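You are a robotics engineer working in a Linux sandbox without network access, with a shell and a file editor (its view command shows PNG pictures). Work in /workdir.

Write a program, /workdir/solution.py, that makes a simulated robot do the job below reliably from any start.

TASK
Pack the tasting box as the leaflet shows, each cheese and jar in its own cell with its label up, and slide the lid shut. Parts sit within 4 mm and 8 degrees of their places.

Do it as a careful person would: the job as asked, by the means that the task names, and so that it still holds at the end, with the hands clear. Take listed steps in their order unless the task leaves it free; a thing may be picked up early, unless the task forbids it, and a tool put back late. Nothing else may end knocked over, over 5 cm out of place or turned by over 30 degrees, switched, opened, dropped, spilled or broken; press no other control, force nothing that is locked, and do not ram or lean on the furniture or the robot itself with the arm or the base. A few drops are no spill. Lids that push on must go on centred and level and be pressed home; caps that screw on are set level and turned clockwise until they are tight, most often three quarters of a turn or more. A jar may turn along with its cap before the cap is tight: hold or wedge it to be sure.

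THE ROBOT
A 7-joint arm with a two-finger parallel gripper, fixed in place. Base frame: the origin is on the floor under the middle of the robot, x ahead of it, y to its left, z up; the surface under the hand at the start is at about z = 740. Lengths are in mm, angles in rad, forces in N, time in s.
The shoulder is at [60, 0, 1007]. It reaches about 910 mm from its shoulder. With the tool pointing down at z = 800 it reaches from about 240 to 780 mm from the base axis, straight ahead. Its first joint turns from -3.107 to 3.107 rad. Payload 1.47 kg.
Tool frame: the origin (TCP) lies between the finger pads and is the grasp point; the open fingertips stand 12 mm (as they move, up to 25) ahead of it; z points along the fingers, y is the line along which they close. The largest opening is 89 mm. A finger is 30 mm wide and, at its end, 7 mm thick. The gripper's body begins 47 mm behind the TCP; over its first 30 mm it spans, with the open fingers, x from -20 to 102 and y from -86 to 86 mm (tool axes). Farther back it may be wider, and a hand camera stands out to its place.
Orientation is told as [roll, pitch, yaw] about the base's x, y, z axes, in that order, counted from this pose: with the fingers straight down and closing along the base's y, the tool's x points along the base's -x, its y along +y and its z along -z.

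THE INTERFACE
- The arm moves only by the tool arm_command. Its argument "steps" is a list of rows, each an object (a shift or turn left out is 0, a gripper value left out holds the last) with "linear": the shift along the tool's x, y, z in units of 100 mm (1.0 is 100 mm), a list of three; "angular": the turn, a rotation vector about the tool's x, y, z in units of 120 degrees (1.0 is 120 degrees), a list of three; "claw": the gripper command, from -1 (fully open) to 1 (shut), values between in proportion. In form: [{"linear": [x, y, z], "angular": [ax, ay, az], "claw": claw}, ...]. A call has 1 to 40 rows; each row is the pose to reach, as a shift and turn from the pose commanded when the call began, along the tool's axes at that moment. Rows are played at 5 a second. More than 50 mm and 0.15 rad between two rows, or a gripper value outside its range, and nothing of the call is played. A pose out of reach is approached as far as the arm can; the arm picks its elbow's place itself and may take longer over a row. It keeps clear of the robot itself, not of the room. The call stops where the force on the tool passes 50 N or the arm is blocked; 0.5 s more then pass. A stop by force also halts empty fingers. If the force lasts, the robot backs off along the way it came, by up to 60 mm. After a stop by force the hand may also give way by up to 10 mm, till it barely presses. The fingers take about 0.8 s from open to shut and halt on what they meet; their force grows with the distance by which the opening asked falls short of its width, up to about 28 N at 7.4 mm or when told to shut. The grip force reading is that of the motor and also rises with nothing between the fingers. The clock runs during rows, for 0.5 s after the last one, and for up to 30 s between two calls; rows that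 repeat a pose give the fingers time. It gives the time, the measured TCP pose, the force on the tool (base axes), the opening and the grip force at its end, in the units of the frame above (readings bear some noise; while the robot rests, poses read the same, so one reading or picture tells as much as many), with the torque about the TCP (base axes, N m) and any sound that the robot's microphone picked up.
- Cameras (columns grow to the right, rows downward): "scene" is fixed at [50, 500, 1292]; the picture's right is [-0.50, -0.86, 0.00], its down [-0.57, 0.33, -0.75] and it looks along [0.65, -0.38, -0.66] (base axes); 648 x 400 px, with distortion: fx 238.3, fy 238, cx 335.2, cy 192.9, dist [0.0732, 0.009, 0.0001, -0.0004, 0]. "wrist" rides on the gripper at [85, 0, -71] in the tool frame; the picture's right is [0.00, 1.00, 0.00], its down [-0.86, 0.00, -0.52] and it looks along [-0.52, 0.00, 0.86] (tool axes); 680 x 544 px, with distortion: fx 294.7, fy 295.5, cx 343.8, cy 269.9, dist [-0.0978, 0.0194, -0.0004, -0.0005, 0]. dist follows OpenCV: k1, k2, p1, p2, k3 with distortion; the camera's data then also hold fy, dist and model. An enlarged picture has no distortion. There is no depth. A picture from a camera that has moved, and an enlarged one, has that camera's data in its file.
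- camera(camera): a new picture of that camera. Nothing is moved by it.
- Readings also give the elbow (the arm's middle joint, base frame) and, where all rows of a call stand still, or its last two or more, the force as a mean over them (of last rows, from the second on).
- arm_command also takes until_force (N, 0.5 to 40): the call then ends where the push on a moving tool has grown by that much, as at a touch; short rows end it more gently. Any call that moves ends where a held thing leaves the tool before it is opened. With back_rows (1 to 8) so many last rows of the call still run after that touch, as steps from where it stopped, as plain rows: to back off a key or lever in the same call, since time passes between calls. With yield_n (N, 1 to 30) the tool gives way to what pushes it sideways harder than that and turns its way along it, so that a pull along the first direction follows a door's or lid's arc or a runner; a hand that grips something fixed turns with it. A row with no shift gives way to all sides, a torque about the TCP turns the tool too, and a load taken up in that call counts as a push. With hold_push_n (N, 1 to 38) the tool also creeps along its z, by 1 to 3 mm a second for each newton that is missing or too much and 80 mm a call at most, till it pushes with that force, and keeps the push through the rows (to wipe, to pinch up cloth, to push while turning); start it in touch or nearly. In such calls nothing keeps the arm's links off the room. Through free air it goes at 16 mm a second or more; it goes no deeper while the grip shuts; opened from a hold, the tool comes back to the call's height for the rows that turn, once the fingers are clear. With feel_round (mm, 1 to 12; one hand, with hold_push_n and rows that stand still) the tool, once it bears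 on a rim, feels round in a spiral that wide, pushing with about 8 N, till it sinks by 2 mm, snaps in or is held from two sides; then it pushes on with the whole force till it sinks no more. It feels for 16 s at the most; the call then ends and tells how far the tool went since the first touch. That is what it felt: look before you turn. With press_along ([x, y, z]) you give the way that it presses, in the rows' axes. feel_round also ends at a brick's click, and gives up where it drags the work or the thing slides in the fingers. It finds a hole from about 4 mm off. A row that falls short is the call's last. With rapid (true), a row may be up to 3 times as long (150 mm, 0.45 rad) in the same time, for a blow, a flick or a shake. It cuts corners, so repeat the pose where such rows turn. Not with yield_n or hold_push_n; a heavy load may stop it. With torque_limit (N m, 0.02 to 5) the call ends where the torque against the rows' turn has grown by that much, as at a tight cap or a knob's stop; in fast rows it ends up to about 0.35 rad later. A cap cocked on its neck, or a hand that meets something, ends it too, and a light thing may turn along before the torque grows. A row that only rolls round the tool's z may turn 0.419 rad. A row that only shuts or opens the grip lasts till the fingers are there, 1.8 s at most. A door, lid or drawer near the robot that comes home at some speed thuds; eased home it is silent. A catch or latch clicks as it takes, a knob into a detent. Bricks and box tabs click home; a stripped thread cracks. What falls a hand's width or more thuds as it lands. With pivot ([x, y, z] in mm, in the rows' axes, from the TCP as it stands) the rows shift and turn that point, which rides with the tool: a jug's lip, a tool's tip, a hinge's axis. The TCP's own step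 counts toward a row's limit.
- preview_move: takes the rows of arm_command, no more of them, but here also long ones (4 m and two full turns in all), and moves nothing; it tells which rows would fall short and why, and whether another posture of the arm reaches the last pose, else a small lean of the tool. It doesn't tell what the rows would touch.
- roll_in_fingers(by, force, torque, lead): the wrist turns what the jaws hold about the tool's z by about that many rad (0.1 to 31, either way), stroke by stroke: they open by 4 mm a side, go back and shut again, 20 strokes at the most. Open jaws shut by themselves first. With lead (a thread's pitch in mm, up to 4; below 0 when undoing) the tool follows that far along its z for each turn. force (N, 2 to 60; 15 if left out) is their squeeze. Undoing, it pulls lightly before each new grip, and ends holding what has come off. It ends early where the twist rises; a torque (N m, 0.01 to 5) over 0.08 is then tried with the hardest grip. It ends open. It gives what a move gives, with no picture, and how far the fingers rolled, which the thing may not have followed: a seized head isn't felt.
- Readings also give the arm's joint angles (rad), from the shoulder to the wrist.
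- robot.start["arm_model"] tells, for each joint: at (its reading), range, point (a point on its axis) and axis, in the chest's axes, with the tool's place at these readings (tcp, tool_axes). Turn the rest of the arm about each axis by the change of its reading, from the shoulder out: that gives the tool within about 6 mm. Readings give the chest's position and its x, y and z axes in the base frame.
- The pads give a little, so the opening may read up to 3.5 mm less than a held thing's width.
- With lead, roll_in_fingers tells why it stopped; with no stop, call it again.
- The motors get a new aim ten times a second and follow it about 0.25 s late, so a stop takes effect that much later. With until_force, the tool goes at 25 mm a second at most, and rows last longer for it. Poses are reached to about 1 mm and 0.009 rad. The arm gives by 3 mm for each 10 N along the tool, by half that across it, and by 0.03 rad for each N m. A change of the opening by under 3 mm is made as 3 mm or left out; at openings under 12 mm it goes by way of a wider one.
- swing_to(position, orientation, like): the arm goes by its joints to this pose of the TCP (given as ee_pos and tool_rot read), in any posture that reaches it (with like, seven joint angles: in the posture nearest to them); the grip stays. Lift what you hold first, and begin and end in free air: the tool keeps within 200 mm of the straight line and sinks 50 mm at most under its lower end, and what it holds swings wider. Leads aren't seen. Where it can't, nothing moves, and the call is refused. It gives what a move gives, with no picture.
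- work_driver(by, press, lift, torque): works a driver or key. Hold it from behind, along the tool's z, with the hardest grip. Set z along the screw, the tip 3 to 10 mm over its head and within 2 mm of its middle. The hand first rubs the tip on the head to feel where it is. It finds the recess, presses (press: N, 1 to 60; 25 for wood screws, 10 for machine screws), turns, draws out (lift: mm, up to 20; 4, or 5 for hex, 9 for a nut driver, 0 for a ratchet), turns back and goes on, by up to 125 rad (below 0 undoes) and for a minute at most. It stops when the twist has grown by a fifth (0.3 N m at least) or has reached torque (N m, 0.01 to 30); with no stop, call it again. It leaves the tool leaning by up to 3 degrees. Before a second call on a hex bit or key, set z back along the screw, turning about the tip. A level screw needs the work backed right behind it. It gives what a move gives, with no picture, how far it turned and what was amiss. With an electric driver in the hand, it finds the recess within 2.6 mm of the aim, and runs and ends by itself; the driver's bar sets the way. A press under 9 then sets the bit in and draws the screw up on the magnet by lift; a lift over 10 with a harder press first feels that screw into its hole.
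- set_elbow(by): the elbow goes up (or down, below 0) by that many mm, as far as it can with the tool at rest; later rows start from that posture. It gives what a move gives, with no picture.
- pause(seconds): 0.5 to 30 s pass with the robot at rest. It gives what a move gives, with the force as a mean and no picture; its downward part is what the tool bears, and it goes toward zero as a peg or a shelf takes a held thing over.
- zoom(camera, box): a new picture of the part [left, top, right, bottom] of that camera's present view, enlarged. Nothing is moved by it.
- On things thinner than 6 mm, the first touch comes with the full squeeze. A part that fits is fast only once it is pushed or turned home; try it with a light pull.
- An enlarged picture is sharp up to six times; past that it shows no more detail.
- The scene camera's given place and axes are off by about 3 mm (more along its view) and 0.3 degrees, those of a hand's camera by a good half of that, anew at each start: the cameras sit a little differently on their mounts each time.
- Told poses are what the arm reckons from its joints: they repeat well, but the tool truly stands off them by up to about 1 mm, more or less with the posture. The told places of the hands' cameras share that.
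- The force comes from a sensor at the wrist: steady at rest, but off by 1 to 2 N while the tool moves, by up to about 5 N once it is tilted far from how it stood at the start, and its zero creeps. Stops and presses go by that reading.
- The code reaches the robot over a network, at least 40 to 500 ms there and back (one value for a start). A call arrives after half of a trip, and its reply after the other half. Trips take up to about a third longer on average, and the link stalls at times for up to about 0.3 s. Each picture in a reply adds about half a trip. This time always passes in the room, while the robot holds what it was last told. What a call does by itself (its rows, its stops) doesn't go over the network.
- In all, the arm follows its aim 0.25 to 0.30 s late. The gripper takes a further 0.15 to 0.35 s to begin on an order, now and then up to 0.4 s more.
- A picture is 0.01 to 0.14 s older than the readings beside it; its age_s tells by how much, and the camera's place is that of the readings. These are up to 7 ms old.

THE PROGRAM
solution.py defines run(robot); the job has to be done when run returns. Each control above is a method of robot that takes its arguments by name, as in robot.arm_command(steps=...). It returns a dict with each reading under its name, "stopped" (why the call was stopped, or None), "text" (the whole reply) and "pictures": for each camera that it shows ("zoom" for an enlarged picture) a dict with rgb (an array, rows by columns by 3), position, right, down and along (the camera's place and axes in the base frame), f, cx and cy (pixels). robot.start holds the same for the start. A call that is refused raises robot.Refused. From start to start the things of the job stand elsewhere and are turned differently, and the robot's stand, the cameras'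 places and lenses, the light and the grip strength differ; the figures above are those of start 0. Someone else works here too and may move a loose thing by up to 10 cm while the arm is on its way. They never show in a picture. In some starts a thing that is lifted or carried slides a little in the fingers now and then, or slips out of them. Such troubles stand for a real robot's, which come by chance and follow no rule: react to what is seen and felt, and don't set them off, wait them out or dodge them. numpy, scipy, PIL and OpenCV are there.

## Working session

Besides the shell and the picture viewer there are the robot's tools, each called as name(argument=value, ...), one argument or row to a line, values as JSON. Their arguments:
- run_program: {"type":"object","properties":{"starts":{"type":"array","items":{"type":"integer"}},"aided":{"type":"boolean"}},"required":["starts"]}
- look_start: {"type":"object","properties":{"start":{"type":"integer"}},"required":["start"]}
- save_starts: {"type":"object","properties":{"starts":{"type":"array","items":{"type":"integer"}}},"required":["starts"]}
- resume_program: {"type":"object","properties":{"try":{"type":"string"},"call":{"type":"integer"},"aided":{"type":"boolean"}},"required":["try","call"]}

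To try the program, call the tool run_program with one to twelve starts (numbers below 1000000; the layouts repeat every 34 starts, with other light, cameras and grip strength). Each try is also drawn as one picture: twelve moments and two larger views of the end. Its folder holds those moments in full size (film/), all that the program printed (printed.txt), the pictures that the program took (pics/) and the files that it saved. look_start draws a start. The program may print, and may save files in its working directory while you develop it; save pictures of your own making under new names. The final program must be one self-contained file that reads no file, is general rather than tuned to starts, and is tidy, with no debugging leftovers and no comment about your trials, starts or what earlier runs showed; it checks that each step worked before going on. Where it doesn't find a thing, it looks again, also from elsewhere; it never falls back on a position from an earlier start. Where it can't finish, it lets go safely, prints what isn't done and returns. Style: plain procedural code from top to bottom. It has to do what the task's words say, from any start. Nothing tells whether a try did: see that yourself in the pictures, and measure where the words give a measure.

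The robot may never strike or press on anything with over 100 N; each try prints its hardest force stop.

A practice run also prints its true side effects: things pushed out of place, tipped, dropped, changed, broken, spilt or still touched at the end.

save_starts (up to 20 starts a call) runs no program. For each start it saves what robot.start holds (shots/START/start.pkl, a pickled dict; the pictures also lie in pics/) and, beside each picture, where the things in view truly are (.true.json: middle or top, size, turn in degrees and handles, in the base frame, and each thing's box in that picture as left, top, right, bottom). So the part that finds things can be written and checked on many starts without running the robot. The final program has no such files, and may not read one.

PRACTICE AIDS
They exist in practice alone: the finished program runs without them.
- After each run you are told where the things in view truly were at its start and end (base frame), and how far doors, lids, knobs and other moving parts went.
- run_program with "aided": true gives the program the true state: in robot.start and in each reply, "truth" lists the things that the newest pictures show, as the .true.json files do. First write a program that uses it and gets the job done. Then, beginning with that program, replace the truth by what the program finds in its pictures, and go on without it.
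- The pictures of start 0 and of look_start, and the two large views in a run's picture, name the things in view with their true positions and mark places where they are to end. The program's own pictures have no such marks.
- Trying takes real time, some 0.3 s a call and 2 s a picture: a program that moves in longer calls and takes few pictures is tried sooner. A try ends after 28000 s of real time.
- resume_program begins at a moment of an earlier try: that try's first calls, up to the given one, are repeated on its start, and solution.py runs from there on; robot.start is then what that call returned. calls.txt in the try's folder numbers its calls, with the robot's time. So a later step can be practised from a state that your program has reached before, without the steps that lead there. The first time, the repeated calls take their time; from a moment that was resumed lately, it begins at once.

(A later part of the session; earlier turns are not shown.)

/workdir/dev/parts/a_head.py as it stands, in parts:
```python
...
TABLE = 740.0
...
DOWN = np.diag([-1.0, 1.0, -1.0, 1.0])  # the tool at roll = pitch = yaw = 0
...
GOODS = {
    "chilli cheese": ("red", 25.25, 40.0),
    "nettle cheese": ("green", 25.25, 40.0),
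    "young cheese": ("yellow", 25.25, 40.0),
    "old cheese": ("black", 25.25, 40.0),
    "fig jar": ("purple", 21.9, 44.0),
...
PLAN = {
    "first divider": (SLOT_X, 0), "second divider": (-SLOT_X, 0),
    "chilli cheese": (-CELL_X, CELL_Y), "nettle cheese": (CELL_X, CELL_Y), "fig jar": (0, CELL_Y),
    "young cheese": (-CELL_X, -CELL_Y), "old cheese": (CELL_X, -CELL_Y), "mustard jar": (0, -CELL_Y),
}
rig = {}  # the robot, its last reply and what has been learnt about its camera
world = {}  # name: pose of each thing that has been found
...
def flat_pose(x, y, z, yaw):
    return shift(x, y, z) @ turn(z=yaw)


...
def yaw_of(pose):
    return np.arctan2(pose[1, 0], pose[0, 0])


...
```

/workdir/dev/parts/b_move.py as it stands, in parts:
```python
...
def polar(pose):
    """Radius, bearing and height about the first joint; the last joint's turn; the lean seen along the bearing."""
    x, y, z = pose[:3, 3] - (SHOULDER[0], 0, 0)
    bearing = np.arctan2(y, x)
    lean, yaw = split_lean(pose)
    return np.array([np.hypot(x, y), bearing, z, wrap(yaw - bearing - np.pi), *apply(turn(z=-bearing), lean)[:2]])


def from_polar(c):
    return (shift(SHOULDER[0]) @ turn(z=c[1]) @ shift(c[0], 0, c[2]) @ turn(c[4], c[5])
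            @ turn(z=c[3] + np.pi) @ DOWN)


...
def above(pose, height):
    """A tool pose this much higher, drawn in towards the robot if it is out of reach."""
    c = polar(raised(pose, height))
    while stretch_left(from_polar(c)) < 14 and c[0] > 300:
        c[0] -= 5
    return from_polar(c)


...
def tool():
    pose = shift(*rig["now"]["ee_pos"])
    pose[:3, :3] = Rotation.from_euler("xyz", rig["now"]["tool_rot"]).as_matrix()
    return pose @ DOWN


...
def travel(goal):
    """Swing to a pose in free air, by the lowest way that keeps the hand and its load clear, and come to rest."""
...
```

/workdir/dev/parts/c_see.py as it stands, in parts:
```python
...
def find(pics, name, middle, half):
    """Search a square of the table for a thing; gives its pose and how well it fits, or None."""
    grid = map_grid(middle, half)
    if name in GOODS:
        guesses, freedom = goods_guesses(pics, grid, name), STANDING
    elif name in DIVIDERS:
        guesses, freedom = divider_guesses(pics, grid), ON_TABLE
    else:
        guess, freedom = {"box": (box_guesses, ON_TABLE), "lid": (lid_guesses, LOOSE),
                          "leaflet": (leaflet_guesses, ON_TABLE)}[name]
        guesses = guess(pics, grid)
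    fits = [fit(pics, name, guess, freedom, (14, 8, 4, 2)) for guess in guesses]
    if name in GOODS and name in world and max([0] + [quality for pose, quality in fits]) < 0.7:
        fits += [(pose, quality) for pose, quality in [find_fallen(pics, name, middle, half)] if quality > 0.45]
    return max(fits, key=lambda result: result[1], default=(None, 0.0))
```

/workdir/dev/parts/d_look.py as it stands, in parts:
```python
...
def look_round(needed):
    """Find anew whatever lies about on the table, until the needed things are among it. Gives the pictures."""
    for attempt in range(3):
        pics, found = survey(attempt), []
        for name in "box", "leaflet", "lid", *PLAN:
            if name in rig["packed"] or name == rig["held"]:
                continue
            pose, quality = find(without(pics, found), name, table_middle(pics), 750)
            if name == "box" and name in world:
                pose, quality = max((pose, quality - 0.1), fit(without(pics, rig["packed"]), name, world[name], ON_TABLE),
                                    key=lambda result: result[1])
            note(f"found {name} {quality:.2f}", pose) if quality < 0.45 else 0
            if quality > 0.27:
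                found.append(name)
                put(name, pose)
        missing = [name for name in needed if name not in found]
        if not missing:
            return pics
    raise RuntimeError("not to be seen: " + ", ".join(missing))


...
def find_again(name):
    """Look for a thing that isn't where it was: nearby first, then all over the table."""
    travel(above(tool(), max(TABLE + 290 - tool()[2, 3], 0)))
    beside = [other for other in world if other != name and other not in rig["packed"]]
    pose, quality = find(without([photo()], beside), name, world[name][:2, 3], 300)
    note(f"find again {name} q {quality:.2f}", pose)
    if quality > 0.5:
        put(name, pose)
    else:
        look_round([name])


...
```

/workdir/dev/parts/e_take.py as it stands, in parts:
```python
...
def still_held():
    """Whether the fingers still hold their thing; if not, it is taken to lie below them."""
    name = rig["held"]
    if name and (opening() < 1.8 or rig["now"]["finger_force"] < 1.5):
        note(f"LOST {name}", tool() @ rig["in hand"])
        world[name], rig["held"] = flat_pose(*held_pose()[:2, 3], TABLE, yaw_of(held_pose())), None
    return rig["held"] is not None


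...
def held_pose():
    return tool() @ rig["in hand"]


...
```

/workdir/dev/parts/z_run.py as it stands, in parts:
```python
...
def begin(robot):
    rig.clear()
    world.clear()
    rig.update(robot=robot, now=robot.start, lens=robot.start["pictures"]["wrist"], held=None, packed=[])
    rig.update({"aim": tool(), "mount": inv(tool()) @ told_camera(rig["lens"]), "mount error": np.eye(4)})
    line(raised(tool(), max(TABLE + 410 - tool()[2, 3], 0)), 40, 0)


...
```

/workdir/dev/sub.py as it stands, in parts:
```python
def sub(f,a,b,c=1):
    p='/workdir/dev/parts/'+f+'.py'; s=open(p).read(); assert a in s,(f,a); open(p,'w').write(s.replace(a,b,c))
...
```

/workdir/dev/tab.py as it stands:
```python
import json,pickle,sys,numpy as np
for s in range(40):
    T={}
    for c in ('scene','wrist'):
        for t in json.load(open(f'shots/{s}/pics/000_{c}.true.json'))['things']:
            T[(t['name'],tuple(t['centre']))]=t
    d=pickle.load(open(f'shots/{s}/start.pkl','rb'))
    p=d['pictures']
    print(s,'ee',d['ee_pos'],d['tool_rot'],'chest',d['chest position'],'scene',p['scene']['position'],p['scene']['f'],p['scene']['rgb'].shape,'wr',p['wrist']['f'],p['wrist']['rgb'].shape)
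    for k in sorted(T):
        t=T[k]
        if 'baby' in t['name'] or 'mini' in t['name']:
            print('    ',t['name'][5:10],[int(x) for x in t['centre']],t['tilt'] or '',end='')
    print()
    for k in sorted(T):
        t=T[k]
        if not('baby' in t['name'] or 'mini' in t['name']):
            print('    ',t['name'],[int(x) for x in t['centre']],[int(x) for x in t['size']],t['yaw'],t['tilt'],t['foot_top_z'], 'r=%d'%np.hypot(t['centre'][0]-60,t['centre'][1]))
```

```bash
cd /workdir && cat dev/build.py dev/note.py dev/sub.py dev/log.sh dev/pics.py dev/off.py dev/t7.py dev/x8.py; ls dev runs | head -150; nproc
```

```text
import sys,glob
s=''.join(open(f).read() for f in sorted(glob.glob('/workdir/dev/parts/*.py')))
for f in sys.argv[1:]: s+='\n\n'+open(f).read()
open('/workdir/solution.py','w').write(s); compile(s,'s','exec')
import pickle
def note(t='',pose=None):
    r=rig['now']; print(f"[{r['clock']:.0f}]",t,'' if pose is None else (pose[:3,3].round(1).tolist(),np.degrees(Rotation.from_matrix(pose[:3,:3]).as_euler('xyz')).round(2).tolist()),'|F',*r['wrist_force'],'T',*r['wrist_torque'],'w',r['gripper_width'],r['finger_force'],(r['stopped'] or '')[:60],[l for l in r['text'].split('\n') if 'sound' in l or 'hear' in l] or '')

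_print=print
LOG=[]
def print(*a): LOG.append(' '.join(str(x) for x in a))
_run=run
def run(robot):
    try: _run(robot)
    except Exception:
        import traceback; LOG.append('CRASH '+traceback.format_exc()[-900:])
    open('log.txt','w').write('\n'.join(LOG)+'\n')
    _print(*[l.split('|F')[0][:900 if 'CRASH' in l else 110] for l in LOG if any(k in l for k in('LOST','FAILED','done','CRASH','Not done'))],sep='\n')
def sub(f,a,b,c=1):
    p='/workdir/dev/parts/'+f+'.py'; s=open(p).read(); assert a in s,(f,a); open(p,'w').write(s.replace(a,b,c))
def redo(f,name,new):
    """replace a top-level function"""
    import re
    p='/workdir/dev/parts/'+f+'.py'; s=open(p).read()
    m=re.search(r'^def '+name+r'\(.*?(?=^\S|\Z)',s[:],re.S|re.M) 
    i=s.index('def '+name+'('); m=re.search(r'\n\n\n(?=\S)|\n\Z',s[i:]); j=i+m.start()
    if new.strip(): s=s[:i]+new.strip('\n')+s[j:]
    else: s=s[:i].rstrip('\n')+s[j:]
    open(p,'w').write(s)
#!/bin/bash
# log.sh RUN [grep pattern]
sed 's/|F.*//; s/stopped in row \([0-9]*\): the force on the tool changed.*/touch row \1/' /workdir/runs/$1/log.txt | grep -E "${2:-.}" | cut -c1-${3:-150}
import glob,sys
def pics(run):
    """[(call, time, file)]"""
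    fs=sorted(f for f in glob.glob(f'/workdir/runs/{run}/pics/*.png') if '/000_' not in f)
    fs.sort(key=lambda f:int(f.split('/')[-1].split('_')[0]))
    cs=[l.split() for l in open(f'/workdir/runs/{run}/calls.txt') if l.split()[-1] in('camera','zoom')]
    cs=cs[len(cs)-len(fs):]
    return [(int(c[0]),float(c[1]),f) for c,f in zip(cs,fs)]
def at(run,t): return min(pics(run),key=lambda p:abs(p[1]-t))[2]
if __name__=='__main__':
    # pics.py RUN l,t,r,b cols width t1 t2 ...
    from PIL import Image, ImageDraw
    run=sys.argv[1]; box=eval(sys.argv[2]); cols=int(sys.argv[3]); w=int(sys.argv[4]); ts=[float(t) for t in sys.argv[5:]]
    h=int(w*(box[3]-box[1])/(box[2]-box[0]))
    W=Image.new('RGB',(cols*w,h*((len(ts)+cols-1)//cols)))
    for k,t in enumerate(ts):
        f=at(run,t); im=Image.open(f).convert('RGB')
        if 'zoom' not in f: im=im.crop(box)
        im=im.resize((w,h),Image.LANCZOS); ImageDraw.Draw(im).text((3,3),f'{t:.0f} '+f.split('/')[-1],fill=(255,255,0)); W.paste(im,(w*(k%cols),h*(k//cols)))
    W.save('/workdir/dev/m.png')
import pickle,sys,time,glob
exec(''.join(open(f).read() for f in sorted(glob.glob('/workdir/dev/parts/*.py'))))
from PIL import Image
def init(start):
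    rig.clear(); world.clear()
    T=shift(*start['ee_pos']); T[:3,:3]=Rotation.from_euler('xyz',start['tool_rot']).as_matrix(); T=T@DOWN
    rig['mount']=inv(T)@told_camera(start['pictures']['wrist']); rig['mount error']=np.eye(4); rig.update(held=None,packed=[])
def draw(pic,items,sc=1):
    im=cv2.resize(pic['rgb'].clip(0,255).astype('u1'),None,fx=sc,fy=sc); im[cv2.resize(pic['seen'],None,fx=sc,fy=sc)==0]//=2
    for name,pose in items:
        pts,_,_=edge_samples(SHAPES[name],apply(inv(pose),eye(pic)[:3,3]))
        for u,v in project(pic,apply(pose,pts)): cv2.circle(im,(int((u+.5)*sc),int((v+.5)*sc)),1,(255,0,255),-1)
    return im
TN={'box':'open tasting box','lid':'sliding box lid','leaflet':'leaflet','first divider':'cross divider','second divider':'cross divider'}
def truth_err(truth,name,pose):
    c=[t for t in truth if t['name']==TN.get(name) or (name in GOODS and name.split()[0] in t['name'])]
    if not c or pose is None: return None
    if name=='leaflet':
        P=pose@inv(SHEET); t=c[0]; return apply(inv(P),t['centre']).round(0), round(np.degrees(wrap(yaw_of(P)-np.radians(t['yaw']))),1)
    h=SHAPES[name]['hull']; m=apply(pose,[0,0,h[5]/2]); t=min(c,key=lambda t:np.linalg.norm(m-t['centre']))
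    dy=np.degrees(wrap(yaw_of(pose)-np.radians(t['yaw'])))
    if name in DIVIDERS: dy=(dy+90)%180-90
    if name in GOODS: dy=0
    return (m-t['centre']).round(1),round(float(dy),1),round(float(np.degrees(tilt_of(pose))-t['tilt']),1)
exec(open('/workdir/dev/off.py').read())
import json
sys.path.insert(0,'dev'); import pics as PP
def load(f,w=88):
    d=json.load(open(f[:-4]+'.json')); d['rgb']=np.array(Image.open(f).convert('RGB')); return prepare(d,w)
def stripe(pic,pose):
    pts=np.vstack([circle(r,40) for r in (6,7.5,9,10.5)])
    L=sample(pic['rgb'].mean(2),project(pic,apply(shift(*pose[:3,3]),pts))[None])[0]
    z=np.sum(L*np.exp(2j*np.arctan2(pts[:,1],pts[:,0])))/L.sum()
    return np.degrees(np.angle(z)/2),abs(z)
if __name__=='__main__':
  for run,st,name,xy in (('016_start3',3,'young cheese',(459,333)),('016_start9',9,'old cheese',(313,378))):
    init(pickle.load(open(f'shots/{st}/start.pkl','rb')))
    pose=shift(*xy,TABLE); out=[]
    for c,t,f in PP.pics(run):
        if 'zoom' not in f or t<62: continue
        pic=load(f); p,q=fit([pic],name,pose,STANDING,(14,8,4,2,1))
        if q>.5: pose=p; a,m=stripe(pic,p); out.append((round(a,1),round(m,2)))
    print(run,'tool yaw',np.degrees(split_lean(pic['tool'])[1]).round(1),[float(o[0]) for o in out[::2]],out[0])
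def _run(robot):
    begin(robot)
    look_round(["box","leaflet"])
    calibrate()
    for name in NAMES:
      try:
        for k in range(2):
            pics=look_round([name])
            yaws=[y for y in round_yaws(name) if world[name][:2,2]@(np.cos(y),np.sin(y))>-0.5]
            if not take(name,lambda:best_grasp(name,round_grasps(name,[RIGHTING_LEAN],[y for y in round_yaws(name) if world[name][:2,2]@(np.cos(y),np.sin(y))>-0.5]))):
                note('no grasp'); break
            att=tool()@turn(y=RIGHTING_TURN)@rig['in hand']
            if lift(58):
                global fallen
                keep=fallen; fallen=lambda n,p:False
                # camera outward so that the next toppling grasp is possible
                places=table_places(name,att,pics); pts=hand_points(60)
                for p in places:
                    for yaw in np.arange(24)*np.pi/12:
                        m=middle_of(name,p); q=shift(*m)@turn(z=yaw)@shift(*-m)@p; g=tool_for(q)
                        if abs(polar(g)[3])<.3 and 380<polar(g)[0]<470 and clearance(apply(g,pts),[name])>30: break
                    else: continue
                    break
                fallen=keep
                travel(raised(g,56)); line(raised(g,16),12,0); line(raised(g,-3),3,until_force=3); let_go(q)
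            find_again(name)
        note('NOW RIGHT '+name,world[name])
        for k in range(5):
            if not fallen(name,world[name]): break
            fetch(name)
        note('done '+name,world[name])
      except RuntimeError as e: note('FAILED '+str(e))
NAMES=sorted(GOODS)
dev:
a.png
b.png
build.py
colstat.py
g
lib0.py
log.sh
m.png
m2.png
meas.py
mont.py
note.py
off.py
ortho.py
parts
pics.py
scenes0.png
scenes12.png
scenes24.png
state12.pkl
state9.pkl
sub.py
surv.py
t2.py
t3.py
t4.py
t5.py
t6.py
t7.py
t8.py
t9.py
t_lid.py
t_surv.py
tab.py
worlds.pkl
x1.py
x2.py
x3.py
x4.py
x5.py
x7.py
x8.py

runs:
002_start1
004_start0
005_start14
006_start6
007_start0
007_start1
007_start10
007_start11
007_start2
007_start3
007_start4
007_start5
007_start6
007_start7
007_start8
007_start9
008_start20
009_start29
010_start29
011_start29
012_start29
013_start29
014_start29
014_start7
015_start3
015_start9
016_start3
016_start9
017_start29
017_start3
017_start7
017_start9
018_start3
018_start9
2
```

View /workdir/start0/pics/000_scene.png

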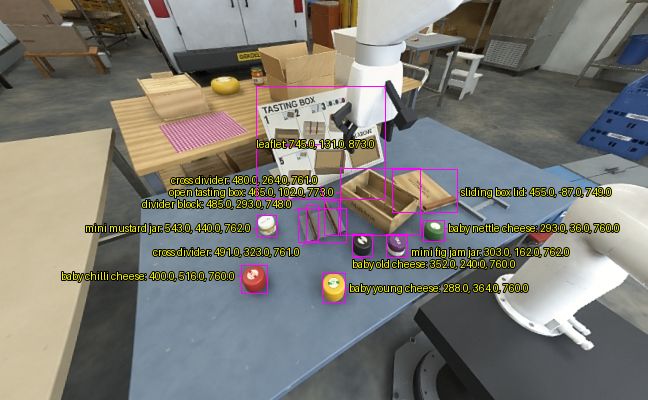

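```bash
cd /workdir && python3 dev/tab.py | cut -c1-220 | head -50; dev/log.sh 017_start29 | head -120; ls runs/017_start29; cat runs/017_start29/printed.txt | head -30
```

```text
0 ee [414.6, 204.9, 1036.5] [-0.002, 0.0, 0.002] chest [0.1, -0.2, 1007.2] scene [  50.  500. 1292.] 238.3 (400, 648, 3) wr 294.7 (544, 680, 3)
     chill [400, 516, 760]      nettl [293, 36, 760]      old c [352, 240, 760]      young [288, 364, 760]      fig j [303, 162, 762]      musta [543, 440, 762] 
     cross divider [480, 264, 761] [4, 122, 30] -101.0 0 [746.0, 776.0] r=496
     cross divider [491, 323, 761] [4, 122, 30] -101.0 0 [746.0, 776.0] r=538
     divider block [485, 293, 748] [120, 100, 16] -101.0 0 [740.0, 756.0] r=516
     leaflet [745, 131, 873] [420, 193, 265] -87.0 0 [740.0, 1005.0] r=697
     open tasting box [465, 102, 773] [200, 140, 66] -167.0 0 [740.0, 806.0] r=417
     sliding box lid [455, -87, 749] [191, 130, 19] 172.0 0 [740.0, 759.0] r=404
1 ee [99.7, 353.3, 1001.2] [0.0, 0.0, 0.0] chest [0.1, 0.1, 1007.0] scene [  50.  500. 1292.] 308.6 (400, 648, 3) wr 294.7 (544, 680, 3)
     chill [387, 443, 760]      nettl [362, 358, 760]      old c [665, 33, 760]      young [352, 550, 760]      fig j [244, 346, 762]      musta [537, 95, 762] 
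     cross divider [539, 428, 761] [4, 122, 30] -65.0 0 [746.0, 776.0] r=642
     cross divider [564, 373, 761] [4, 122, 30] -65.0 0 [746.0, 776.0] r=627
     open tasting box [700, 237, 773] [200, 140, 66] 159.0 0 [740.0, 806.0] r=682
     sliding box lid [930, 31, 758] [191, 130, 19] -143.0 4 [739.0, 776.0] r=870
2 ee [408.1, -81.1, 1065.8] [0.0, 0.0, -0.002] chest [-0.1, 0.1, 1006.9] scene [ 220.  650. 1452.] 255.4 (400, 648, 3) wr 294.7 (544, 680, 3)
     chill [459, 661, 760]      nettl [661, 560, 760]      old c [422, 303, 760]      young [512, 376, 760]      fig j [492, 210, 762]      musta [486, 541, 762] 
     cross divider [635, 473, 761] [4, 122, 30] -89.0 0 [746.0, 776.0] r=744
     cross divider [636, 413, 761] [4, 122, 30] -89.0 0 [746.0, 776.0] r=708
     lid rest [575, -138, 747] [122, 90, 14] -67.0 0 [740.0, 754.0] r=533
     open tasting box [661, 157, 773] [200, 140, 66] 69.0 0 [740.0, 806.0] r=621
     sliding box lid [625, -217, 760] [191, 130, 19] -130.0 6 [740.0, 780.0] r=605
3 ee [449.3, -111.5, 1086.2] [0.0, 0.0, -0.002] chest [-0.1, 0.2, 1007.0] scene [ 220.  650. 1452.] 245.6 (400, 648, 3) wr 294.7 (544, 680, 3)
     chill [417, 468, 760]      nettl [405, 567, 760]      old c [435, 159, 760]      young [459, 333, 760]      fig j [464, 251, 762]      musta [542, 302, 762] 
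     cross divider [520, 437, 761] [4, 122, 30] -112.0 0 [746.0, 776.0] r=634
     cross divider [543, 492, 761] [4, 122, 30] -112.0 0 [746.0, 776.0] r=689
     lid rest [360, -5, 747] [122, 90, 14] -100.0 0 [740.0, 754.0] r=300
     open tasting box [602, 134, 773] [200, 140, 66] -97.0 0 [740.0, 806.0] r=558
     sliding box lid [421, -29, 761] [191, 130, 19] 90.0 8 [740.0, 782.0] r=362
4 ee [206.3, 347.2, 1069.9] [0.0, -0.001, 0.0] chest [-0.0, -0.1, 1007.0] scene [ 220.  500. 1292.] 215.4 (400, 648, 3) wr 294.7 (544, 680, 3)
     chill [348, 478, 760]      nettl [389, 356, 760]      old c [409, 246, 760]      young [331, 291, 760]      fig j [517, 475, 762]      musta [450, 50, 762] 
     cross divider [544, 366, 761] [4, 122, 30] -38.0 0 [746.0, 776.0] r=606
     cross divider [592, 330, 761] [4, 122, 30] -38.0 0 [746.0, 776.0] r=626
     open tasting box [612, 118, 773] [200, 140, 66] -105.0 0 [740.0, 806.0] r=564
     sliding box lid [804, -64, 760] [191, 130, 19] 13.0 6 [740.0, 780.0] r=746
5 ee [98.9, 520.0, 998.7] [0.0, 0.0, 0.0] chest [-0.1, -0.1, 1007.1] scene [ 400.  650. 1452.] 333.6 (400, 648, 3) wr 294.7 (544, 680, 3)
     chill [577, 566, 760]      nettl [406, 445, 760]      old c [298, 226, 760]      young [386, 545, 760]      fig j [296, 342, 762]      musta [366, 670, 762] 
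     cross divider [557, 389, 761] [4, 122, 30] -93.0 0 [746.0, 776.0] r=631
     cross divider [560, 449, 761] [4, 122, 30] -93.0 0 [746.0, 776.0] r=672
     open tasting box [462, 195, 773] [200, 140, 66] 178.0 0 [740.0, 806.0] r=446
     sliding box lid [388, -84, 761] [191, 130, 19] -124.0 6 [739.0, 783.0] r=338
6 ee [442.2, -136.5, 1047.9] [0.0, 0.0, 0.0] chest [-0.1, 0.0, 1007.0] scene [ 220. -650. 1452.] 284.4 (400, 648, 3) wr 294.7 (544, 680, 3)
     chill [466, -247, 760]      nettl [418, -446, 760]      old c [271, -282, 760]      young [268, -557, 760]      fig j [369, -341, 762]      musta [619, -418, 762] 
     cross divider [415, -573, 761] [4, 122, 30] -165.0 0 [746.0, 776.0] r=674
     cross divider [472, -558, 761] [4, 122, 30] -165.0 0 [746.0, 776.0] r=693
     open tasting box [209, -418, 773] [200, 140, 66] 172.0 0 [740.0, 806.0] r=443
     sliding box lid [-42, -322, 763] [191, 130, 19] -163.0 0 [754.0, 773.0] r=337
7 ee [416.7, 333.6, 1078.6] [0.0, 0.0, 0.0] chest [0.3, 0.0, 1007.2] scene [ 400. -500. 1292.] 244.5 (400, 648, 3) wr 294.7 (544, 680, 3)
     chill [441, 516, 760]      nettl [411, 309, 760]      old c [412, 19, 760]      young [679, 478, 760]      fig j [480, 142, 762]      musta [480, 645, 762] 
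     cross divider [525, 376, 761] [4, 122, 30] -87.0 0 [746.0, 776.0] r=597
     cross divider [528, 316, 761] [4, 122, 30] -87.0 0 [746.0, 776.0] r=564
[50] calibrated [-0.5, -0.9, -0.3] rms 0.21 n 4  
[50] take first divider [646.56, 0.7, 786.57, -0.82, -0.0, -0.0]  
[66] between first divider q 0.80 ([-0.1, -2.3, 0.0], [-0.0, -0.0, 0.1]) 
[75] in hand first divider q 0.60 shift [-1.7 -0.8 -0. ] turn [-0. -0.  1.]  
[89] in hand first divider q 0.50 shift [-0.3 -0.1  0. ] turn [ 0.  -0.   0.1]  
[93] divider down ([0.1, 0.4, -0.0], [0.22, 0.07, 179.83]) 
[97] sits first divider q 0.81 ([-0.1, 0.4, 0.0], [-0.0, 0.0, -179.19]) 
[97] take second divider [604.85, 0.64, 786.57, -0.75, -0.0, -0.0]  
[102] spot second divider q 1.00 moved 2.6 ([524.5, 364.5, 746.0], [-0.0, 0.0, 83.13]) 
[110] between second divider q 1.00 ([0.4, -2.5, -0.0], [-0.0, 0.0, -0.04]) 
[118] in hand second divider q 0.60 shift [-1.5  0.7 -0. ] turn [ 0.  -0.  -0.8]  
[127] in hand second divider q 0.50 shift [-0.6 -0.6 -0. ] turn [-0.   0.   0.6]  
[131] divider down ([-0.2, -0.3, 0.2], [-0.18, 0.0, -179.88]) 
[136] sits second divider q 0.83 ([-0.4, -0.3, 0.0], [-0.0, 0.0, -179.66]) 
[136] take chilli cheese [560.18, 0.93, 793.87, 0.25, -0.0, -0.0]  
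[148] between chilli cheese q 0.00 ([0.0, -0.0, 0.0], [-0.0, 0.0, 0.0]) 
[148] missed chilli cheese  
[150] take chilli cheese [561.21, 0.93, 793.88, 0.11, -0.0, -0.0]  
[154] spot chilli cheese q 0.00 moved 0.0 ([399.6, 458.0, 740.0], [0.0, -0.0, -8.06]) 
[156] find again chilli cheese q 0.88 ([484.6, 502.9, 740.0], [-0.0, 0.0, 0.0]) 
[156] take chilli cheese [666.2, 0.86, 793.87, 2.67, -0.0, 0.0]  
[197] goods down ([-0.4, -0.2, 0.2], [-0.08, -0.09, -67.58]) 
[201] sits chilli cheese q 0.88 ([-1.1, 0.5, 0.0], [0.0, -0.0, -67.42]) 
[201] take nettle cheese [461.33, 1.06, 793.87, 0.12, -0.0, -0.0]  
[219] stop stopped in row 6: the held thing left the tool; the commanded pose is now the measured one  
[219] LOST nettle cheese ([287.8, 412.1, 798.3], [0.11, -0.17, 10.14]) 
[219] take nettle cheese [462.24, 1.06, 793.87, 0.29, 0.0, 0.0]  
[222] spot nettle cheese q 0.29 moved 3.4 ([284.4, 412.3, 740.0], [0.0, 0.0, 10.14]) 
[225] find again nettle cheese q 0.83 ([273.1, 414.1, 740.0], [-0.0, 0.0, -0.0]) 
[225] take nettle cheese [456.76, 1.09, 793.87, 0.08, -0.0, 0.0]  
[251] in hand nettle cheese q 0.79 shift [ 1.2  0.4 -0. ] turn [ 0.  0. -0.]  
[260] stop touch row 15
[260] goods down ([1.0, -0.9, 3.9], [-0.11, -0.26, -22.59]) 
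[265] sits nettle cheese q 0.85 ([-1.3, -1.1, 0.0], [-0.0, -0.0, -22.37]) 
[284] take fig jar [710.33, 0.85, 784.85, 0.13, 0.01, -0.1]  
[327] stop touch row 7
[327] set down ([430.4, 461.0, 739.8], [0.08, -0.19, 0.85]) 
[331] take fig jar [590.67, 0.89, 798.47, 0.08, 0.0, 0.0]  
[355] in hand fig jar q 0.85 shift [-1.1  0.1 -0. ] turn [-0.  0.  0.]  
[361] stop touch row 15
[361] goods down ([0.5, 0.3, 0.2], [-0.03, -0.04, 35.11]) 
[365] sits fig jar q 0.83 ([-0.1, 0.6, 0.0], [0.0, -0.0, 35.23]) 
[365] take young cheese [306.74, 0.65, 793.87, -0.25, -0.0, 0.0]  
[370] take young cheese [307.71, 0.65, 793.87, -0.02, -0.0, -0.0]  
[398] stop touch row 15
[398] goods down ([-0.2, -0.3, 0.1], [0.0, 0.0, 22.35]) 
[401] sits young cheese q 0.83 ([-0.5, 0.7, 0.0], [-0.0, -0.0, 22.44]) 
[401] take old cheese [440.9, 0.83, 793.86, 0.35, 0.0, -0.0]  
[420] stop stopped in row 12: the held thing left the tool; the commanded pose is now the measured one  
[420] LOST old cheese ([345.8, 127.0, 813.9], [0.02, 0.05, -7.68]) 
[420] take old cheese [321.68, 0.41, 793.87, -0.16, 0.0, 0.0]  
[425] spot old cheese q 0.00 moved 0.0 ([345.8, 127.0, 740.0], [0.0, 0.0, -7.68]) 
[427] find again old cheese q 0.35 ([182.7, 47.6, 740.0], [0.0, -0.0, 0.0]) 
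[444] found old cheese 0.23 ([897.9, 533.9, 740.0], [0.0, 0.0, 0.0]) 
[463] found old cheese 0.23 ([174.8, 1.0, 740.0], [-0.0, 0.0, -0.0]) 
[492] found old cheese 0.06 ([765.6, 766.4, 740.0], [0.0, -0.0, -0.0]) 
FAILED not to be seen: old cheese
[492] state  
calls.txt
film
film.png
log.txt
pics
printed.txt
solution.py
[219] LOST nettle cheese ([287.8, 412.1, 798.3], [0.11, -0.17, 10.14]) 
[420] LOST old cheese ([345.8, 127.0, 813.9], [0.02, 0.05, -7.68]) 
FAILED not to be seen: old cheeseTraceback (most recent call last):
  File "/workdir/dev/tab.py", line 18, in <module>
    print('    ',t['name'],[int(x) for x in t['centre']],[int(x) for x in t['size']],t['yaw'],t['tilt'],t['foot_top_z'], 'r=%d'%np.hypot(t['centre'][0]-60,t['centre'][1]))
    ~~~~~^^^^^^^^^^^^^^^^^^^^^^^^^^^^^^^^^^^^^^^^^^^^^^^^^^^^^^^^^^^^^^^^^^^^^^^^^^^^^^^^^^^^^^^^^^^^^^^^^^^^^^^^^^^^^^^^^^^^^^^^^^^^^^^^^^^^^^^^^^^^^^^^^^^^^^^^^^^^^^^^^^
BrokenPipeError: [Errno 32] Broken pipe
```

```bash
cd /workdir && cat > /tmp/e.py <<'EOF'
exec(open('dev/sub.py').read())
sub('c_see','if name in GOODS and name in world and max([0] + [quality for pose, quality in fits]) < 0.7:',
 'if name in GOODS and name in rig["dropped"] and max([0] + [quality for pose, quality in fits]) < 0.7:')
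sub('d_look','for name in "box", "leaflet", "lid", *PLAN:','for name in sorted(["box", "leaflet", "lid", *PLAN], key=lambda name: name in rig["dropped"]):')
sub('d_look','''    travel(above(tool(), max(TABLE + 290 - tool()[2, 3], 0)))
''','''    radius, bearing = polar(world[name] @ DOWN)[:2]
    travel(from_polar([np.clip(radius, 300, 600), bearing, TABLE + 290, np.clip(polar(tool())[3], -2.4, 2.4), 0, 0]))
''')
sub('e_take','''        world[name], rig["held"] = flat_pose(*held_pose()[:2, 3], TABLE, yaw_of(held_pose())), None
''','''        world[name], rig["held"] = flat_pose(*held_pose()[:2, 3], TABLE, yaw_of(held_pose())), None
        rig["dropped"].add(name)
''')
sub('z_run','held=None, packed=[])','held=None, packed=[], dropped=set())')
EOF
python3 /tmp/e.py && sed -i "s/rig.update(held=None,packed=\[\])/rig.update(held=None,packed=[],dropped=set())/" dev/off.py && python3 dev/build.py dev/note.py
```

```text
(no output)
```

run_program(
  starts=[0,2,5,6,8,10],
)

```text
start 0: the program ran to its end; ended at 541 s after 280 calls; force stops 0; side effects: none; picture: runs/019_start0/film.png
truly, at the start (base frame, mm): open tasting box middle [465.0, 102.0, 773.0], turned -167.0 degrees; cross divider middle [491.0, 323.0, 761.0], turned -101.0 degrees; cross divider middle [480.0, 264.0, 761.0], turned -101.0 degrees; baby chilli cheese middle [400.0, 516.0, 760.0], turned 21.0 degrees; mini fig jam jar middle [303.0, 162.0, 762.0], turned -14.0 degrees; baby nettle cheese middle [293.0, 36.0, 760.0], turned 125.0 degrees; baby young cheese middle [288.0, 364.0, 760.0], turned -113.0 degrees; mini mustard jar middle [543.0, 440.0, 762.0], turned -76.0 degrees; baby old cheese middle [352.0, 240.0, 760.0], turned -173.0 degrees; sliding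 box lid middle [455.0, -87.0, 749.0], turned 172.0 degrees; divider block middle [485.0, 293.0, 748.0], turned -101.0 degrees; leaflet middle [745.0, 131.0, 873.0], turned -87.0 degrees
truly, at the end (base frame, mm): open tasting box middle [468.0, 102.0, 773.0], turned 154.0 degrees; sliding box lid middle [465.0, 103.0, 803.0], turned 154.0 degrees; divider block middle [485.0, 293.0, 748.0], turned -101.0 degrees; leaflet middle [745.0, 131.0, 873.0], turned -87.0 degrees; lid rest middle [300.0, -190.0, 747.0], turned -90.0 degrees
done []

start 2: the program ran to its end; ended at 918 s after 451 calls; force stops 0; side effects: none; picture: runs/019_start2/film.png
truly, at the start (base frame, mm): open tasting box middle [661.0, 157.0, 773.0], turned 69.0 degrees; cross divider middle [635.0, 473.0, 761.0], turned -89.0 degrees; cross divider middle [636.0, 413.0, 761.0], turned -89.0 degrees; baby chilli cheese middle [459.0, 661.0, 760.0], turned -148.0 degrees; mini fig jam jar middle [492.0, 210.0, 762.0], turned 70.0 degrees; baby nettle cheese middle [661.0, 560.0, 760.0], turned 2.0 degrees; baby young cheese middle [512.0, 376.0, 760.0], turned -114.0 degrees; mini mustard jar middle [486.0, 541.0, 762.0], turned 0.0 degrees; baby old cheese middle [422.0, 303.0, 760.0], turned -31.0 degrees; sliding box lid middle [625.0, -217.0, 760.0], turned -130.0 degrees; lid rest middle [575.0, -138.0, 747.0], turned -67.0 degrees
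truly, at the end (base frame, mm): open tasting box middle [603.0, 114.0, 773.0], turned 89.0 degrees; sliding box lid middle [604.0, 118.0, 803.0], turned 89.0 degrees; leaflet middle [909.0, 154.0, 873.0], turned -80.0 degrees; lid rest middle [575.0, -138.0, 747.0], turned -67.0 degrees; divider block middle [636.0, 443.0, 748.0], turned -89.0 degrees
[445] LOST nettle cheese ([457.8, 382.7, 800.3], [0.0, -0.0, 35.17]) 
done ['old cheese']

start 5: the program ran to its end; ended at 772 s after 422 calls; force stops 0; side effects: none; picture: runs/019_start5/film.png
truly, at the start (base frame, mm): open tasting box middle [462.0, 195.0, 773.0], turned 178.0 degrees; cross divider middle [560.0, 449.0, 761.0], turned -93.0 degrees; cross divider middle [557.0, 389.0, 761.0], turned -93.0 degrees; baby chilli cheese middle [577.0, 566.0, 760.0], turned 27.0 degrees; mini fig jam jar middle [296.0, 342.0, 762.0], turned 8.0 degrees; baby nettle cheese middle [406.0, 445.0, 760.0], turned -72.0 degrees; baby young cheese middle [386.0, 545.0, 760.0], turned 36.0 degrees; mini mustard jar middle [366.0, 670.0, 762.0], turned -174.0 degrees; baby old cheese middle [298.0, 226.0, 760.0], turned 38.0 degrees; sliding box lid middle [388.0, -84.0, 761.0], turned -124.0 degrees
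truly, at the end (base frame, mm): open tasting box middle [465.0, 195.0, 773.0], turned 178.0 degrees; sliding box lid middle [461.0, 195.0, 803.0], turned 178.0 degrees; divider block middle [559.0, 419.0, 748.0], turned -93.0 degrees; leaflet middle [772.0, 158.0, 873.0], turned -86.0 degrees; lid rest middle [323.0, -112.0, 747.0], turned -80.0 degrees
done []

start 6: the program ran to its end; ended at 229 s after 93 calls; force stops 0; side effects: none; picture: runs/019_start6/film.png
truly, at the start (base frame, mm): open tasting box middle [209.0, -418.0, 773.0], turned 172.0 degrees; cross divider middle [472.0, -558.0, 761.0], turned -165.0 degrees; cross divider middle [415.0, -573.0, 761.0], turned -165.0 degrees; baby chilli cheese middle [466.0, -247.0, 760.0], turned 147.0 degrees; mini fig jam jar middle [369.0, -341.0, 762.0], turned 124.0 degrees; baby nettle cheese middle [418.0, -446.0, 760.0], turned 142.0 degrees; baby young cheese middle [268.0, -557.0, 760.0], turned -114.0 degrees; mini mustard jar middle [619.0, -418.0, 762.0], turned 157.0 degrees; baby old cheese middle [271.0, -282.0, 760.0], turned 38.0 degrees; sliding box lid middle [-42.0, -322.0, 763.0], turned -163.0 degrees
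truly, at the end (base frame, mm): open tasting box middle [209.0, -419.0, 773.0], turned 173.0 degrees; cross divider middle [178.0, -415.0, 760.0], turned 174.0 degrees; cross divider middle [230.0, -422.0, 775.0], turned 174.0 degrees; baby chilli cheese middle [466.0, -247.0, 760.0], turned 147.0 degrees; mini fig jam jar middle [369.0, -341.0, 762.0], turned 124.0 degrees; baby nettle cheese middle [418.0, -446.0, 760.0], turned 142.0 degrees; baby young cheese middle [268.0, -557.0, 760.0], turned -114.0 degrees; mini mustard jar middle [619.0, -418.0, 762.0], turned 157.0 degrees; baby old cheese middle [271.0, -282.0, 760.0], turned 38.0 degrees; sliding box lid middle [-42.0, -322.0, 763.0], turned -163.0 degrees
[125] LOST second divider ([240.4, -422.9, 823.6], [-0.06, 0.0, -7.32]) 
FAILED not to be seen: second divider

start 8: the program ran to its end; ended at 628 s after 314 calls; force stops 0; side effects: none; picture: runs/019_start8/film.png
truly, at the start (base frame, mm): open tasting box middle [552.0, 215.0, 773.0], turned -100.0 degrees; cross divider middle [569.0, 481.0, 761.0], turned -108.0 degrees; cross divider middle [550.0, 424.0, 761.0], turned -108.0 degrees; baby chilli cheese middle [407.0, 278.0, 760.0], turned -9.0 degrees; mini fig jam jar middle [361.0, 453.0, 762.0], turned -58.0 degrees; baby nettle cheese middle [390.0, 633.0, 760.0], turned 101.0 degrees; baby young cheese middle [610.0, 605.0, 760.0], turned -179.0 degrees; mini mustard jar middle [501.0, 587.0, 762.0], turned -125.0 degrees; baby old cheese middle [373.0, 92.0, 760.0], turned 124.0 degrees; sliding box lid middle [449.0, -216.0, 763.0], turned 66.0 degrees; lid rest middle [438.0, -141.0, 747.0], turned -99.0 degrees
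truly, at the end (base frame, mm): open tasting box middle [552.0, 216.0, 773.0], turned -100.0 degrees; sliding box lid middle [552.0, 213.0, 803.0], turned -100.0 degrees; divider block middle [559.0, 453.0, 748.0], turned -109.0 degrees; leaflet middle [844.0, 144.0, 873.0], turned -97.0 degrees; lid rest middle [438.0, -141.0, 747.0], turned -99.0 degrees
done []

start 10: the program ran to its end; ended at 361 s after 171 calls; force stops 0; side effects: none; picture: runs/019_start10/film.png
truly, at the start (base frame, mm): open tasting box middle [321.0, 140.0, 773.0], turned -111.0 degrees; cross divider middle [511.0, 468.0, 761.0], turned -125.0 degrees; cross divider middle [476.0, 419.0, 761.0], turned -125.0 degrees; baby chilli cheese middle [249.0, 538.0, 760.0], turned -146.0 degrees; mini fig jam jar middle [367.0, 331.0, 762.0], turned 3.0 degrees; baby nettle cheese middle [347.0, 417.0, 760.0], turned 70.0 degrees; baby young cheese middle [254.0, 321.0, 760.0], turned -64.0 degrees; mini mustard jar middle [419.0, 589.0, 762.0], turned -46.0 degrees; baby old cheese middle [342.0, 593.0, 760.0], turned -174.0 degrees; sliding box lid middle [378.0, -146.0, 763.0], turned 88.0 degrees; leaflet middle [627.0, 62.0, 873.0], turned -70.0 degrees; divider block middle [493.0, 444.0, 748.0], turned -125.0 degrees
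truly, at the end (base frame, mm): open tasting box middle [322.0, 140.0, 773.0], turned -111.0 degrees; cross divider middle [311.0, 111.0, 760.0], turned -111.0 degrees; cross divider middle [334.0, 170.0, 760.0], turned -111.0 degrees; baby chilli cheese middle [379.0, 189.0, 765.0], turned -179.0 degrees; mini fig jam jar middle [367.0, 331.0, 762.0], turned 3.0 degrees; baby nettle cheese middle [347.0, 417.0, 760.0], turned 70.0 degrees; baby young cheese middle [254.0, 321.0, 760.0], turned -64.0 degrees; mini mustard jar middle [419.0, 589.0, 762.0], turned -46.0 degrees; baby old cheese middle [342.0, 593.0, 760.0], turned -174.0 degrees; sliding box lid middle [378.0, -146.0, 763.0], turned 88.0 degrees; leaflet middle [627.0, 62.0, 873.0], turned -70.0 degrees; divider block middle [493.0, 444.0, 748.0], turned -125.0 degrees; lid rest middle [337.0, -124.0, 747.0], turned -105.0 degrees
FAILED the chilli cheese can't be gripped
```

```bash
cd /workdir; for s in 0 2; do echo == $s; dev/log.sh 019_start$s '.' 130 | grep -v "^\[[0-9]*\] stop touch"; done
```

```text
== 0
[22] found second divider 0.40 ([488.9, 316.4, 746.0], [0.0, 0.0, 79.03]) 
[65] calibrated [-0.3, -0.9, -0.7] rms 0.20 n 4  
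[65] take first divider [511.01, 0.53, 786.56, -0.72, -0.0, -0.0]  
[80] between first divider q 0.83 ([0.9, -2.4, 0.0], [-0.0, -0.0, -0.3]) 
[108] divider down ([-0.5, 0.3, 13.0], [-0.01, -0.23, 0.01]) 
[118] pressed ([-0.1, -0.1, -0.0], [-0.0, 0.01, 0.0]) 
[120] sits first divider q 0.83 ([0.1, 0.9, 0.0], [-0.0, -0.0, -0.29]) 
[120] take second divider [548.14, 0.61, 786.56, -0.8, 0.0, 0.0]  
[127] spot second divider q 1.00 moved 6.7 ([490.7, 322.8, 746.0], [0.0, 0.0, 79.45]) 
[166] divider down ([-0.2, -0.9, 0.2], [-0.18, -0.11, 0.0]) 
[170] sits second divider q 0.80 ([-0.0, 1.4, -0.0], [-0.0, -0.0, -0.11]) 
[170] take chilli cheese [606.74, 0.98, 784.06, 0.2, -0.0, -0.0]  
[176] take chilli cheese [608.72, 0.99, 784.06, -0.23, -0.0, -0.0]  
[205] goods down ([0.1, 0.2, 9.0], [0.16, -0.05, 112.27]) 
[209] sits chilli cheese q 0.88 ([0.4, -0.9, 0.0], [-0.0, 0.0, 112.51]) 
[209] take nettle cheese [244.54, 0.16, 784.07, 0.24, 0.0, 0.0]  
[240] goods down ([0.2, 0.8, 9.8], [0.08, 0.26, -157.62]) 
[244] sits nettle cheese q 0.85 ([0.1, 0.8, 0.0], [-0.0, 0.0, -157.48]) 
[244] take fig jar [292.41, 0.58, 796.96, -0.09, -0.0, 0.0]  
[276] goods down ([0.3, 0.8, 0.0], [0.25, 0.12, -118.25]) 
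[280] sits fig jar q 0.96 ([0.5, 0.3, 0.0], [-0.0, 0.0, -118.54]) 
[280] take young cheese [419.23, 1.01, 784.06, 0.17, 0.0, 0.0]  
[286] take young cheese [420.93, 1.02, 784.07, -0.25, 0.0, 0.0]  
[314] goods down ([0.9, 0.4, 8.6], [-0.05, 0.15, -157.6]) 
[318] sits young cheese q 0.83 ([-0.9, 0.9, 0.0], [0.0, 0.0, -157.49]) 
[318] take old cheese [386.59, 0.68, 784.07, -0.28, -0.0, 0.0]  
[347] goods down ([0.2, -0.9, 9.2], [0.08, -0.15, 112.58]) 
[350] sits old cheese q 0.88 ([-0.3, -0.9, 0.0], [0.0, -0.0, 112.52]) 
[350] take mustard jar [651.32, 0.74, 796.96, 0.02, -0.0, 0.0]  
[380] goods down ([-0.9, 0.5, -0.0], [0.01, -0.02, -133.23]) 
[385] sits mustard jar q 0.79 ([-0.7, 0.5, 0.0], [-0.0, 0.0, -133.47]) 
[387] sits chilli cheese q 0.88 ([0.5, 0.4, 0.0], [-0.0, -0.0, 112.51]) 
[387] sits nettle cheese q 0.85 ([0.1, 0.9, 0.0], [-0.0, 0.0, -157.48]) 
[387] sits young cheese q 0.83 ([-1.1, 1.0, 0.0], [-0.0, 0.0, -157.49]) 
[387] sits old cheese q 0.88 ([-0.1, -0.6, 0.0], [-0.0, -0.0, 112.52]) 
[387] sits fig jar q 1.00 ([0.5, 0.3, 0.0], [-0.0, 0.0, -118.54]) 
[387] sits mustard jar q 0.96 ([-1.2, 0.6, 0.0], [0.0, -0.0, -133.47]) 
[423] drag ([-0.0, -0.0, 0.0], [-0.0, -0.02, -40.0]) 
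[423] take box [422.89, 0.09, 815.2, 0.14, -0.0, 0.0]  
[448] take lid [317.29, -0.25, 772.19, -1.46, 0.0, -0.01]  
[464] between lid q 0.85 ([-0.4, -1.3, -1.5], [0.4, 0.85, -0.04]) 
[476] laid ([0.3, -0.1, 0.1], [0.11, 0.11, 0.26]) 
[480] take lid [362.49, 0.32, 837.48, 0.99, -0.0, 0.0]  
[509] nose ([99.5, -6.8, 75.8], [0.52, -0.17, 5.07]) 
[526] entry push 0.76 held down 0.129  
[541] lid q 0.96 ([3.8, -0.5, 54.0], [0.0, -0.0, -0.04]) 
done []
== 2
[10] stop fell short  
[11] stop fell short  
[12] stop fell short  
[13] stop fell short  
[14] stop fell short  
[17] found chilli cheese 0.09 ([604.8, -471.7, 740.0], [-0.0, 0.0, -0.0]) 
[70] spot box q 0.81 moved 3.5 ([660.5, 157.1, 739.9], [0.01, 0.0, 68.86]) 
[77] spot box q 0.72 moved 3.7 ([662.8, 154.2, 739.9], [0.01, 0.0, 68.76]) 
[81] spot box q 0.75 moved 3.0 ([662.8, 157.2, 739.9], [0.0, 0.0, 68.82]) 
[85] spot box q 0.76 moved 2.8 ([660.0, 156.7, 739.8], [0.0, 0.0, 68.8]) 
[90] spot box q 0.89 moved 3.0 ([659.4, 153.8, 739.8], [0.0, 0.0, 68.75]) 
[90] calibrated [1.5, 0.3, -1.4] rms 0.23 n 4  
[90] take first divider [724.98, 0.71, 787.44, -0.68, -0.06, -0.08]  
[127] divider down ([0.9, -0.1, 12.1], [-0.17, 0.11, -0.11]) 
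[136] pressed ([0.4, 0.0, -0.1], [0.0, -0.11, -0.12]) 
[138] sits first divider q 0.79 ([-0.2, 0.8, 0.0], [0.0, 0.0, -0.23]) 
[138] take second divider [692.05, 0.63, 786.56, -0.6, -0.0, -0.0]  
[143] spot second divider q 1.00 moved 2.7 ([636.8, 412.1, 746.0], [-0.0, -0.0, 91.42]) 
[176] divider down ([0.5, -1.2, 1.3], [-0.4, -0.06, 0.23]) 
[180] sits second divider q 0.81 ([0.1, -0.6, 0.0], [0.0, -0.0, -0.16]) 
[194] take chilli cheese [766.62, 1.03, 778.21, 0.15, 0.05, -0.3]  
[220] take chilli cheese [766.33, 1.03, 778.22, -0.07, -0.02, -0.3]  
[240] set down ([453.9, 450.0, 740.2], [0.08, 0.2, -13.25]) 
[244] take chilli cheese [606.22, 0.85, 784.15, 0.09, 0.0, 0.0]  
[266] in hand chilli cheese q 0.17 shift [ 4.  -1.2  0. ]  
[307] set down ([453.7, -306.7, 746.1], [-0.0, 0.0, -105.01]) 
[311] take chilli cheese [507.91, -0.66, 784.07, 0.01, 0.0, 0.0]  
[330] in hand chilli cheese q 0.51 shift [-0.6 -0.7 -0. ]  
[335] goods down ([0.4, -0.7, 10.0], [0.06, -0.15, -112.73]) 
[339] sits chilli cheese q 0.85 ([3.6, -1.7, 0.0], [-0.0, 0.0, -112.51]) 
[339] take chilli cheese [573.32, 0.2, 798.76, 0.22, -0.0, 0.0]  
[363] goods down ([-0.1, 0.0, 0.2], [-0.0, 0.0, -112.23]) 
[367] sits chilli cheese q 0.85 ([-0.2, -0.1, 0.0], [0.0, 0.0, -112.47]) 
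[380] take nettle cheese [811.24, 0.75, 775.74, -0.36, -0.21, -0.56]  
[424] set down ([508.6, 468.4, 745.8], [-0.11, -0.36, 47.85]) 
[427] take nettle cheese [655.0, 0.81, 784.07, 0.42, 0.0, 0.0]  
[445] stop stopped in row 8: the held thing left the tool; the commanded pose is now the measured one  
[445] LOST nettle cheese ([457.8, 382.7, 800.3], [0.0, -0.0, 35.17]) 
[445] take nettle cheese [549.96, 0.78, 784.07, 1.8, 0.0, 0.0]  
[451] spot nettle cheese q 0.00 moved 0.0 ([457.8, 382.7, 740.0], [0.0, 0.0, 53.46]) 
[453] find again nettle cheese q 0.58 ([374.2, 378.2, 763.0], [167.44, 90.0, 169.77]) 
[468] take nettle cheese [500.86, 0.86, 779.74, 2.34, -0.36, -0.35]  
[496] spot nettle cheese q 0.66 moved 2.9 ([417.5, 380.7, 763.0], [-179.21, 90.0, 3.12]) 
[501] between nettle cheese q 0.37 ([-0.0, -2.5, 0.4], [-6.41, -0.0, -0.0]) 
[518] set down ([449.9, 445.4, 742.7], [-0.0, 15.69, 47.19]) 
[525] find again nettle cheese q 0.81 ([447.2, 440.9, 740.0], [-0.0, -0.0, -0.0]) 
[525] take nettle cheese [595.3, 0.86, 784.07, 0.32, -0.0, -0.0]  
[529] take nettle cheese [595.4, 0.85, 784.08, 0.1, -0.0, -0.0]  
[550] in hand nettle cheese q 0.81 shift [ 0.3 -1.2 -0. ]  
[556] goods down ([0.4, 0.1, 9.3], [0.15, 0.19, 157.66]) 
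[560] sits nettle cheese q 0.88 ([-1.7, 0.7, 0.0], [-0.0, 0.0, 157.57]) 
[560] take fig jar [480.9, 0.45, 796.96, -0.03, 0.0, -0.0]  
[589] goods down ([-0.6, 0.1, 0.6], [0.0, -0.01, -113.65]) 
[592] sits fig jar q 0.94 ([-0.8, -0.2, 0.0], [-0.0, 0.0, -113.95]) 
[592] take young cheese [579.47, 0.7, 784.07, -0.3, 0.0, 0.0]  
[597] take young cheese [578.0, 0.69, 784.07, 0.07, -0.0, 0.0]  
[620] in hand young cheese q 0.85 shift [ 0.1 -1.2 -0. ]  
[626] goods down ([0.1, 0.3, 8.5], [0.0, -0.0, -157.47]) 
[630] sits young cheese q 0.71 ([-0.4, 0.1, 0.0], [-0.0, 0.0, -157.49]) 
[630] take old cheese [464.8, 0.7, 784.07, -0.31, 0.0, -0.0]  
[636] take old cheese [462.9, 0.7, 784.07, -0.08, 0.0, 0.0]  
[654] in hand old cheese q 0.85 shift [ 2.6 -0.3  0. ]  
[694] set down ([454.0, -308.2, 744.2], [0.02, -0.05, -60.29]) 
[698] take old cheese [490.29, -0.66, 784.07, 0.01, 0.0, 0.0]  
[727] goods down ([-0.3, -0.0, 9.7], [-0.11, -0.04, -67.27]) 
[731] sits old cheese q 0.85 ([0.7, 1.5, 0.0], [-0.0, 0.0, -67.4]) 
[731] take mustard jar [689.57, 0.9, 796.97, 0.04, 0.0, -0.0]  
[761] goods down ([0.7, -0.6, 0.3], [0.25, -0.04, -143.94]) 
[765] sits mustard jar q 0.74 ([0.8, -0.7, 0.0], [-0.0, -0.0, -143.9]) 
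[767] sits chilli cheese q 0.85 ([-0.3, 0.0, 0.0], [0.0, 0.0, -112.47]) 
[767] sits nettle cheese q 0.50 ([-1.4, 0.7, 0.0], [-0.0, -0.0, 157.57]) 
[767] sits young cheese q 0.83 ([-0.7, -0.4, 0.0], [0.0, 0.0, -157.49]) 
[767] sits old cheese q 0.38 ([0.4, 1.7, 0.0], [0.0, 0.0, -67.4]) 
[767] sits fig jar q 0.98 ([-0.8, -0.3, 0.0], [0.0, 0.0, -113.95]) 
[767] sits mustard jar q 0.87 ([0.5, -0.7, 0.0], [0.0, -0.0, -143.9]) 
[799] drag ([-58.9, 41.6, 0.0], [0.0, -0.0, 20.0]) 
[799] take box [570.98, 0.32, 815.22, -2.26, 0.0, -0.0]  
[824] take lid [585.77, -0.51, 776.42, -0.18, 0.07, 0.07]  
[839] between lid q 0.86 ([-0.8, -0.8, -1.6], [-1.03, 0.08, -0.51]) 
[858] laid ([-0.0, -0.3, 0.5], [-0.08, -0.0, -0.06]) 
[862] take lid [588.93, 0.3, 837.5, -0.52, -0.0, 0.0]  
[879] between lid q 0.52 ([-0.3, -0.0, -0.0], [0.0, 0.0, 0.03]) 
[888] nose ([99.3, -7.3, 75.6], [0.29, -0.17, 5.2]) 
[904] entry push 0.10 held down 0.110  
[918] lid q 0.92 ([3.5, -1.3, 54.0], [-0.0, 0.0, 0.13]) 
done ['old cheese']
```

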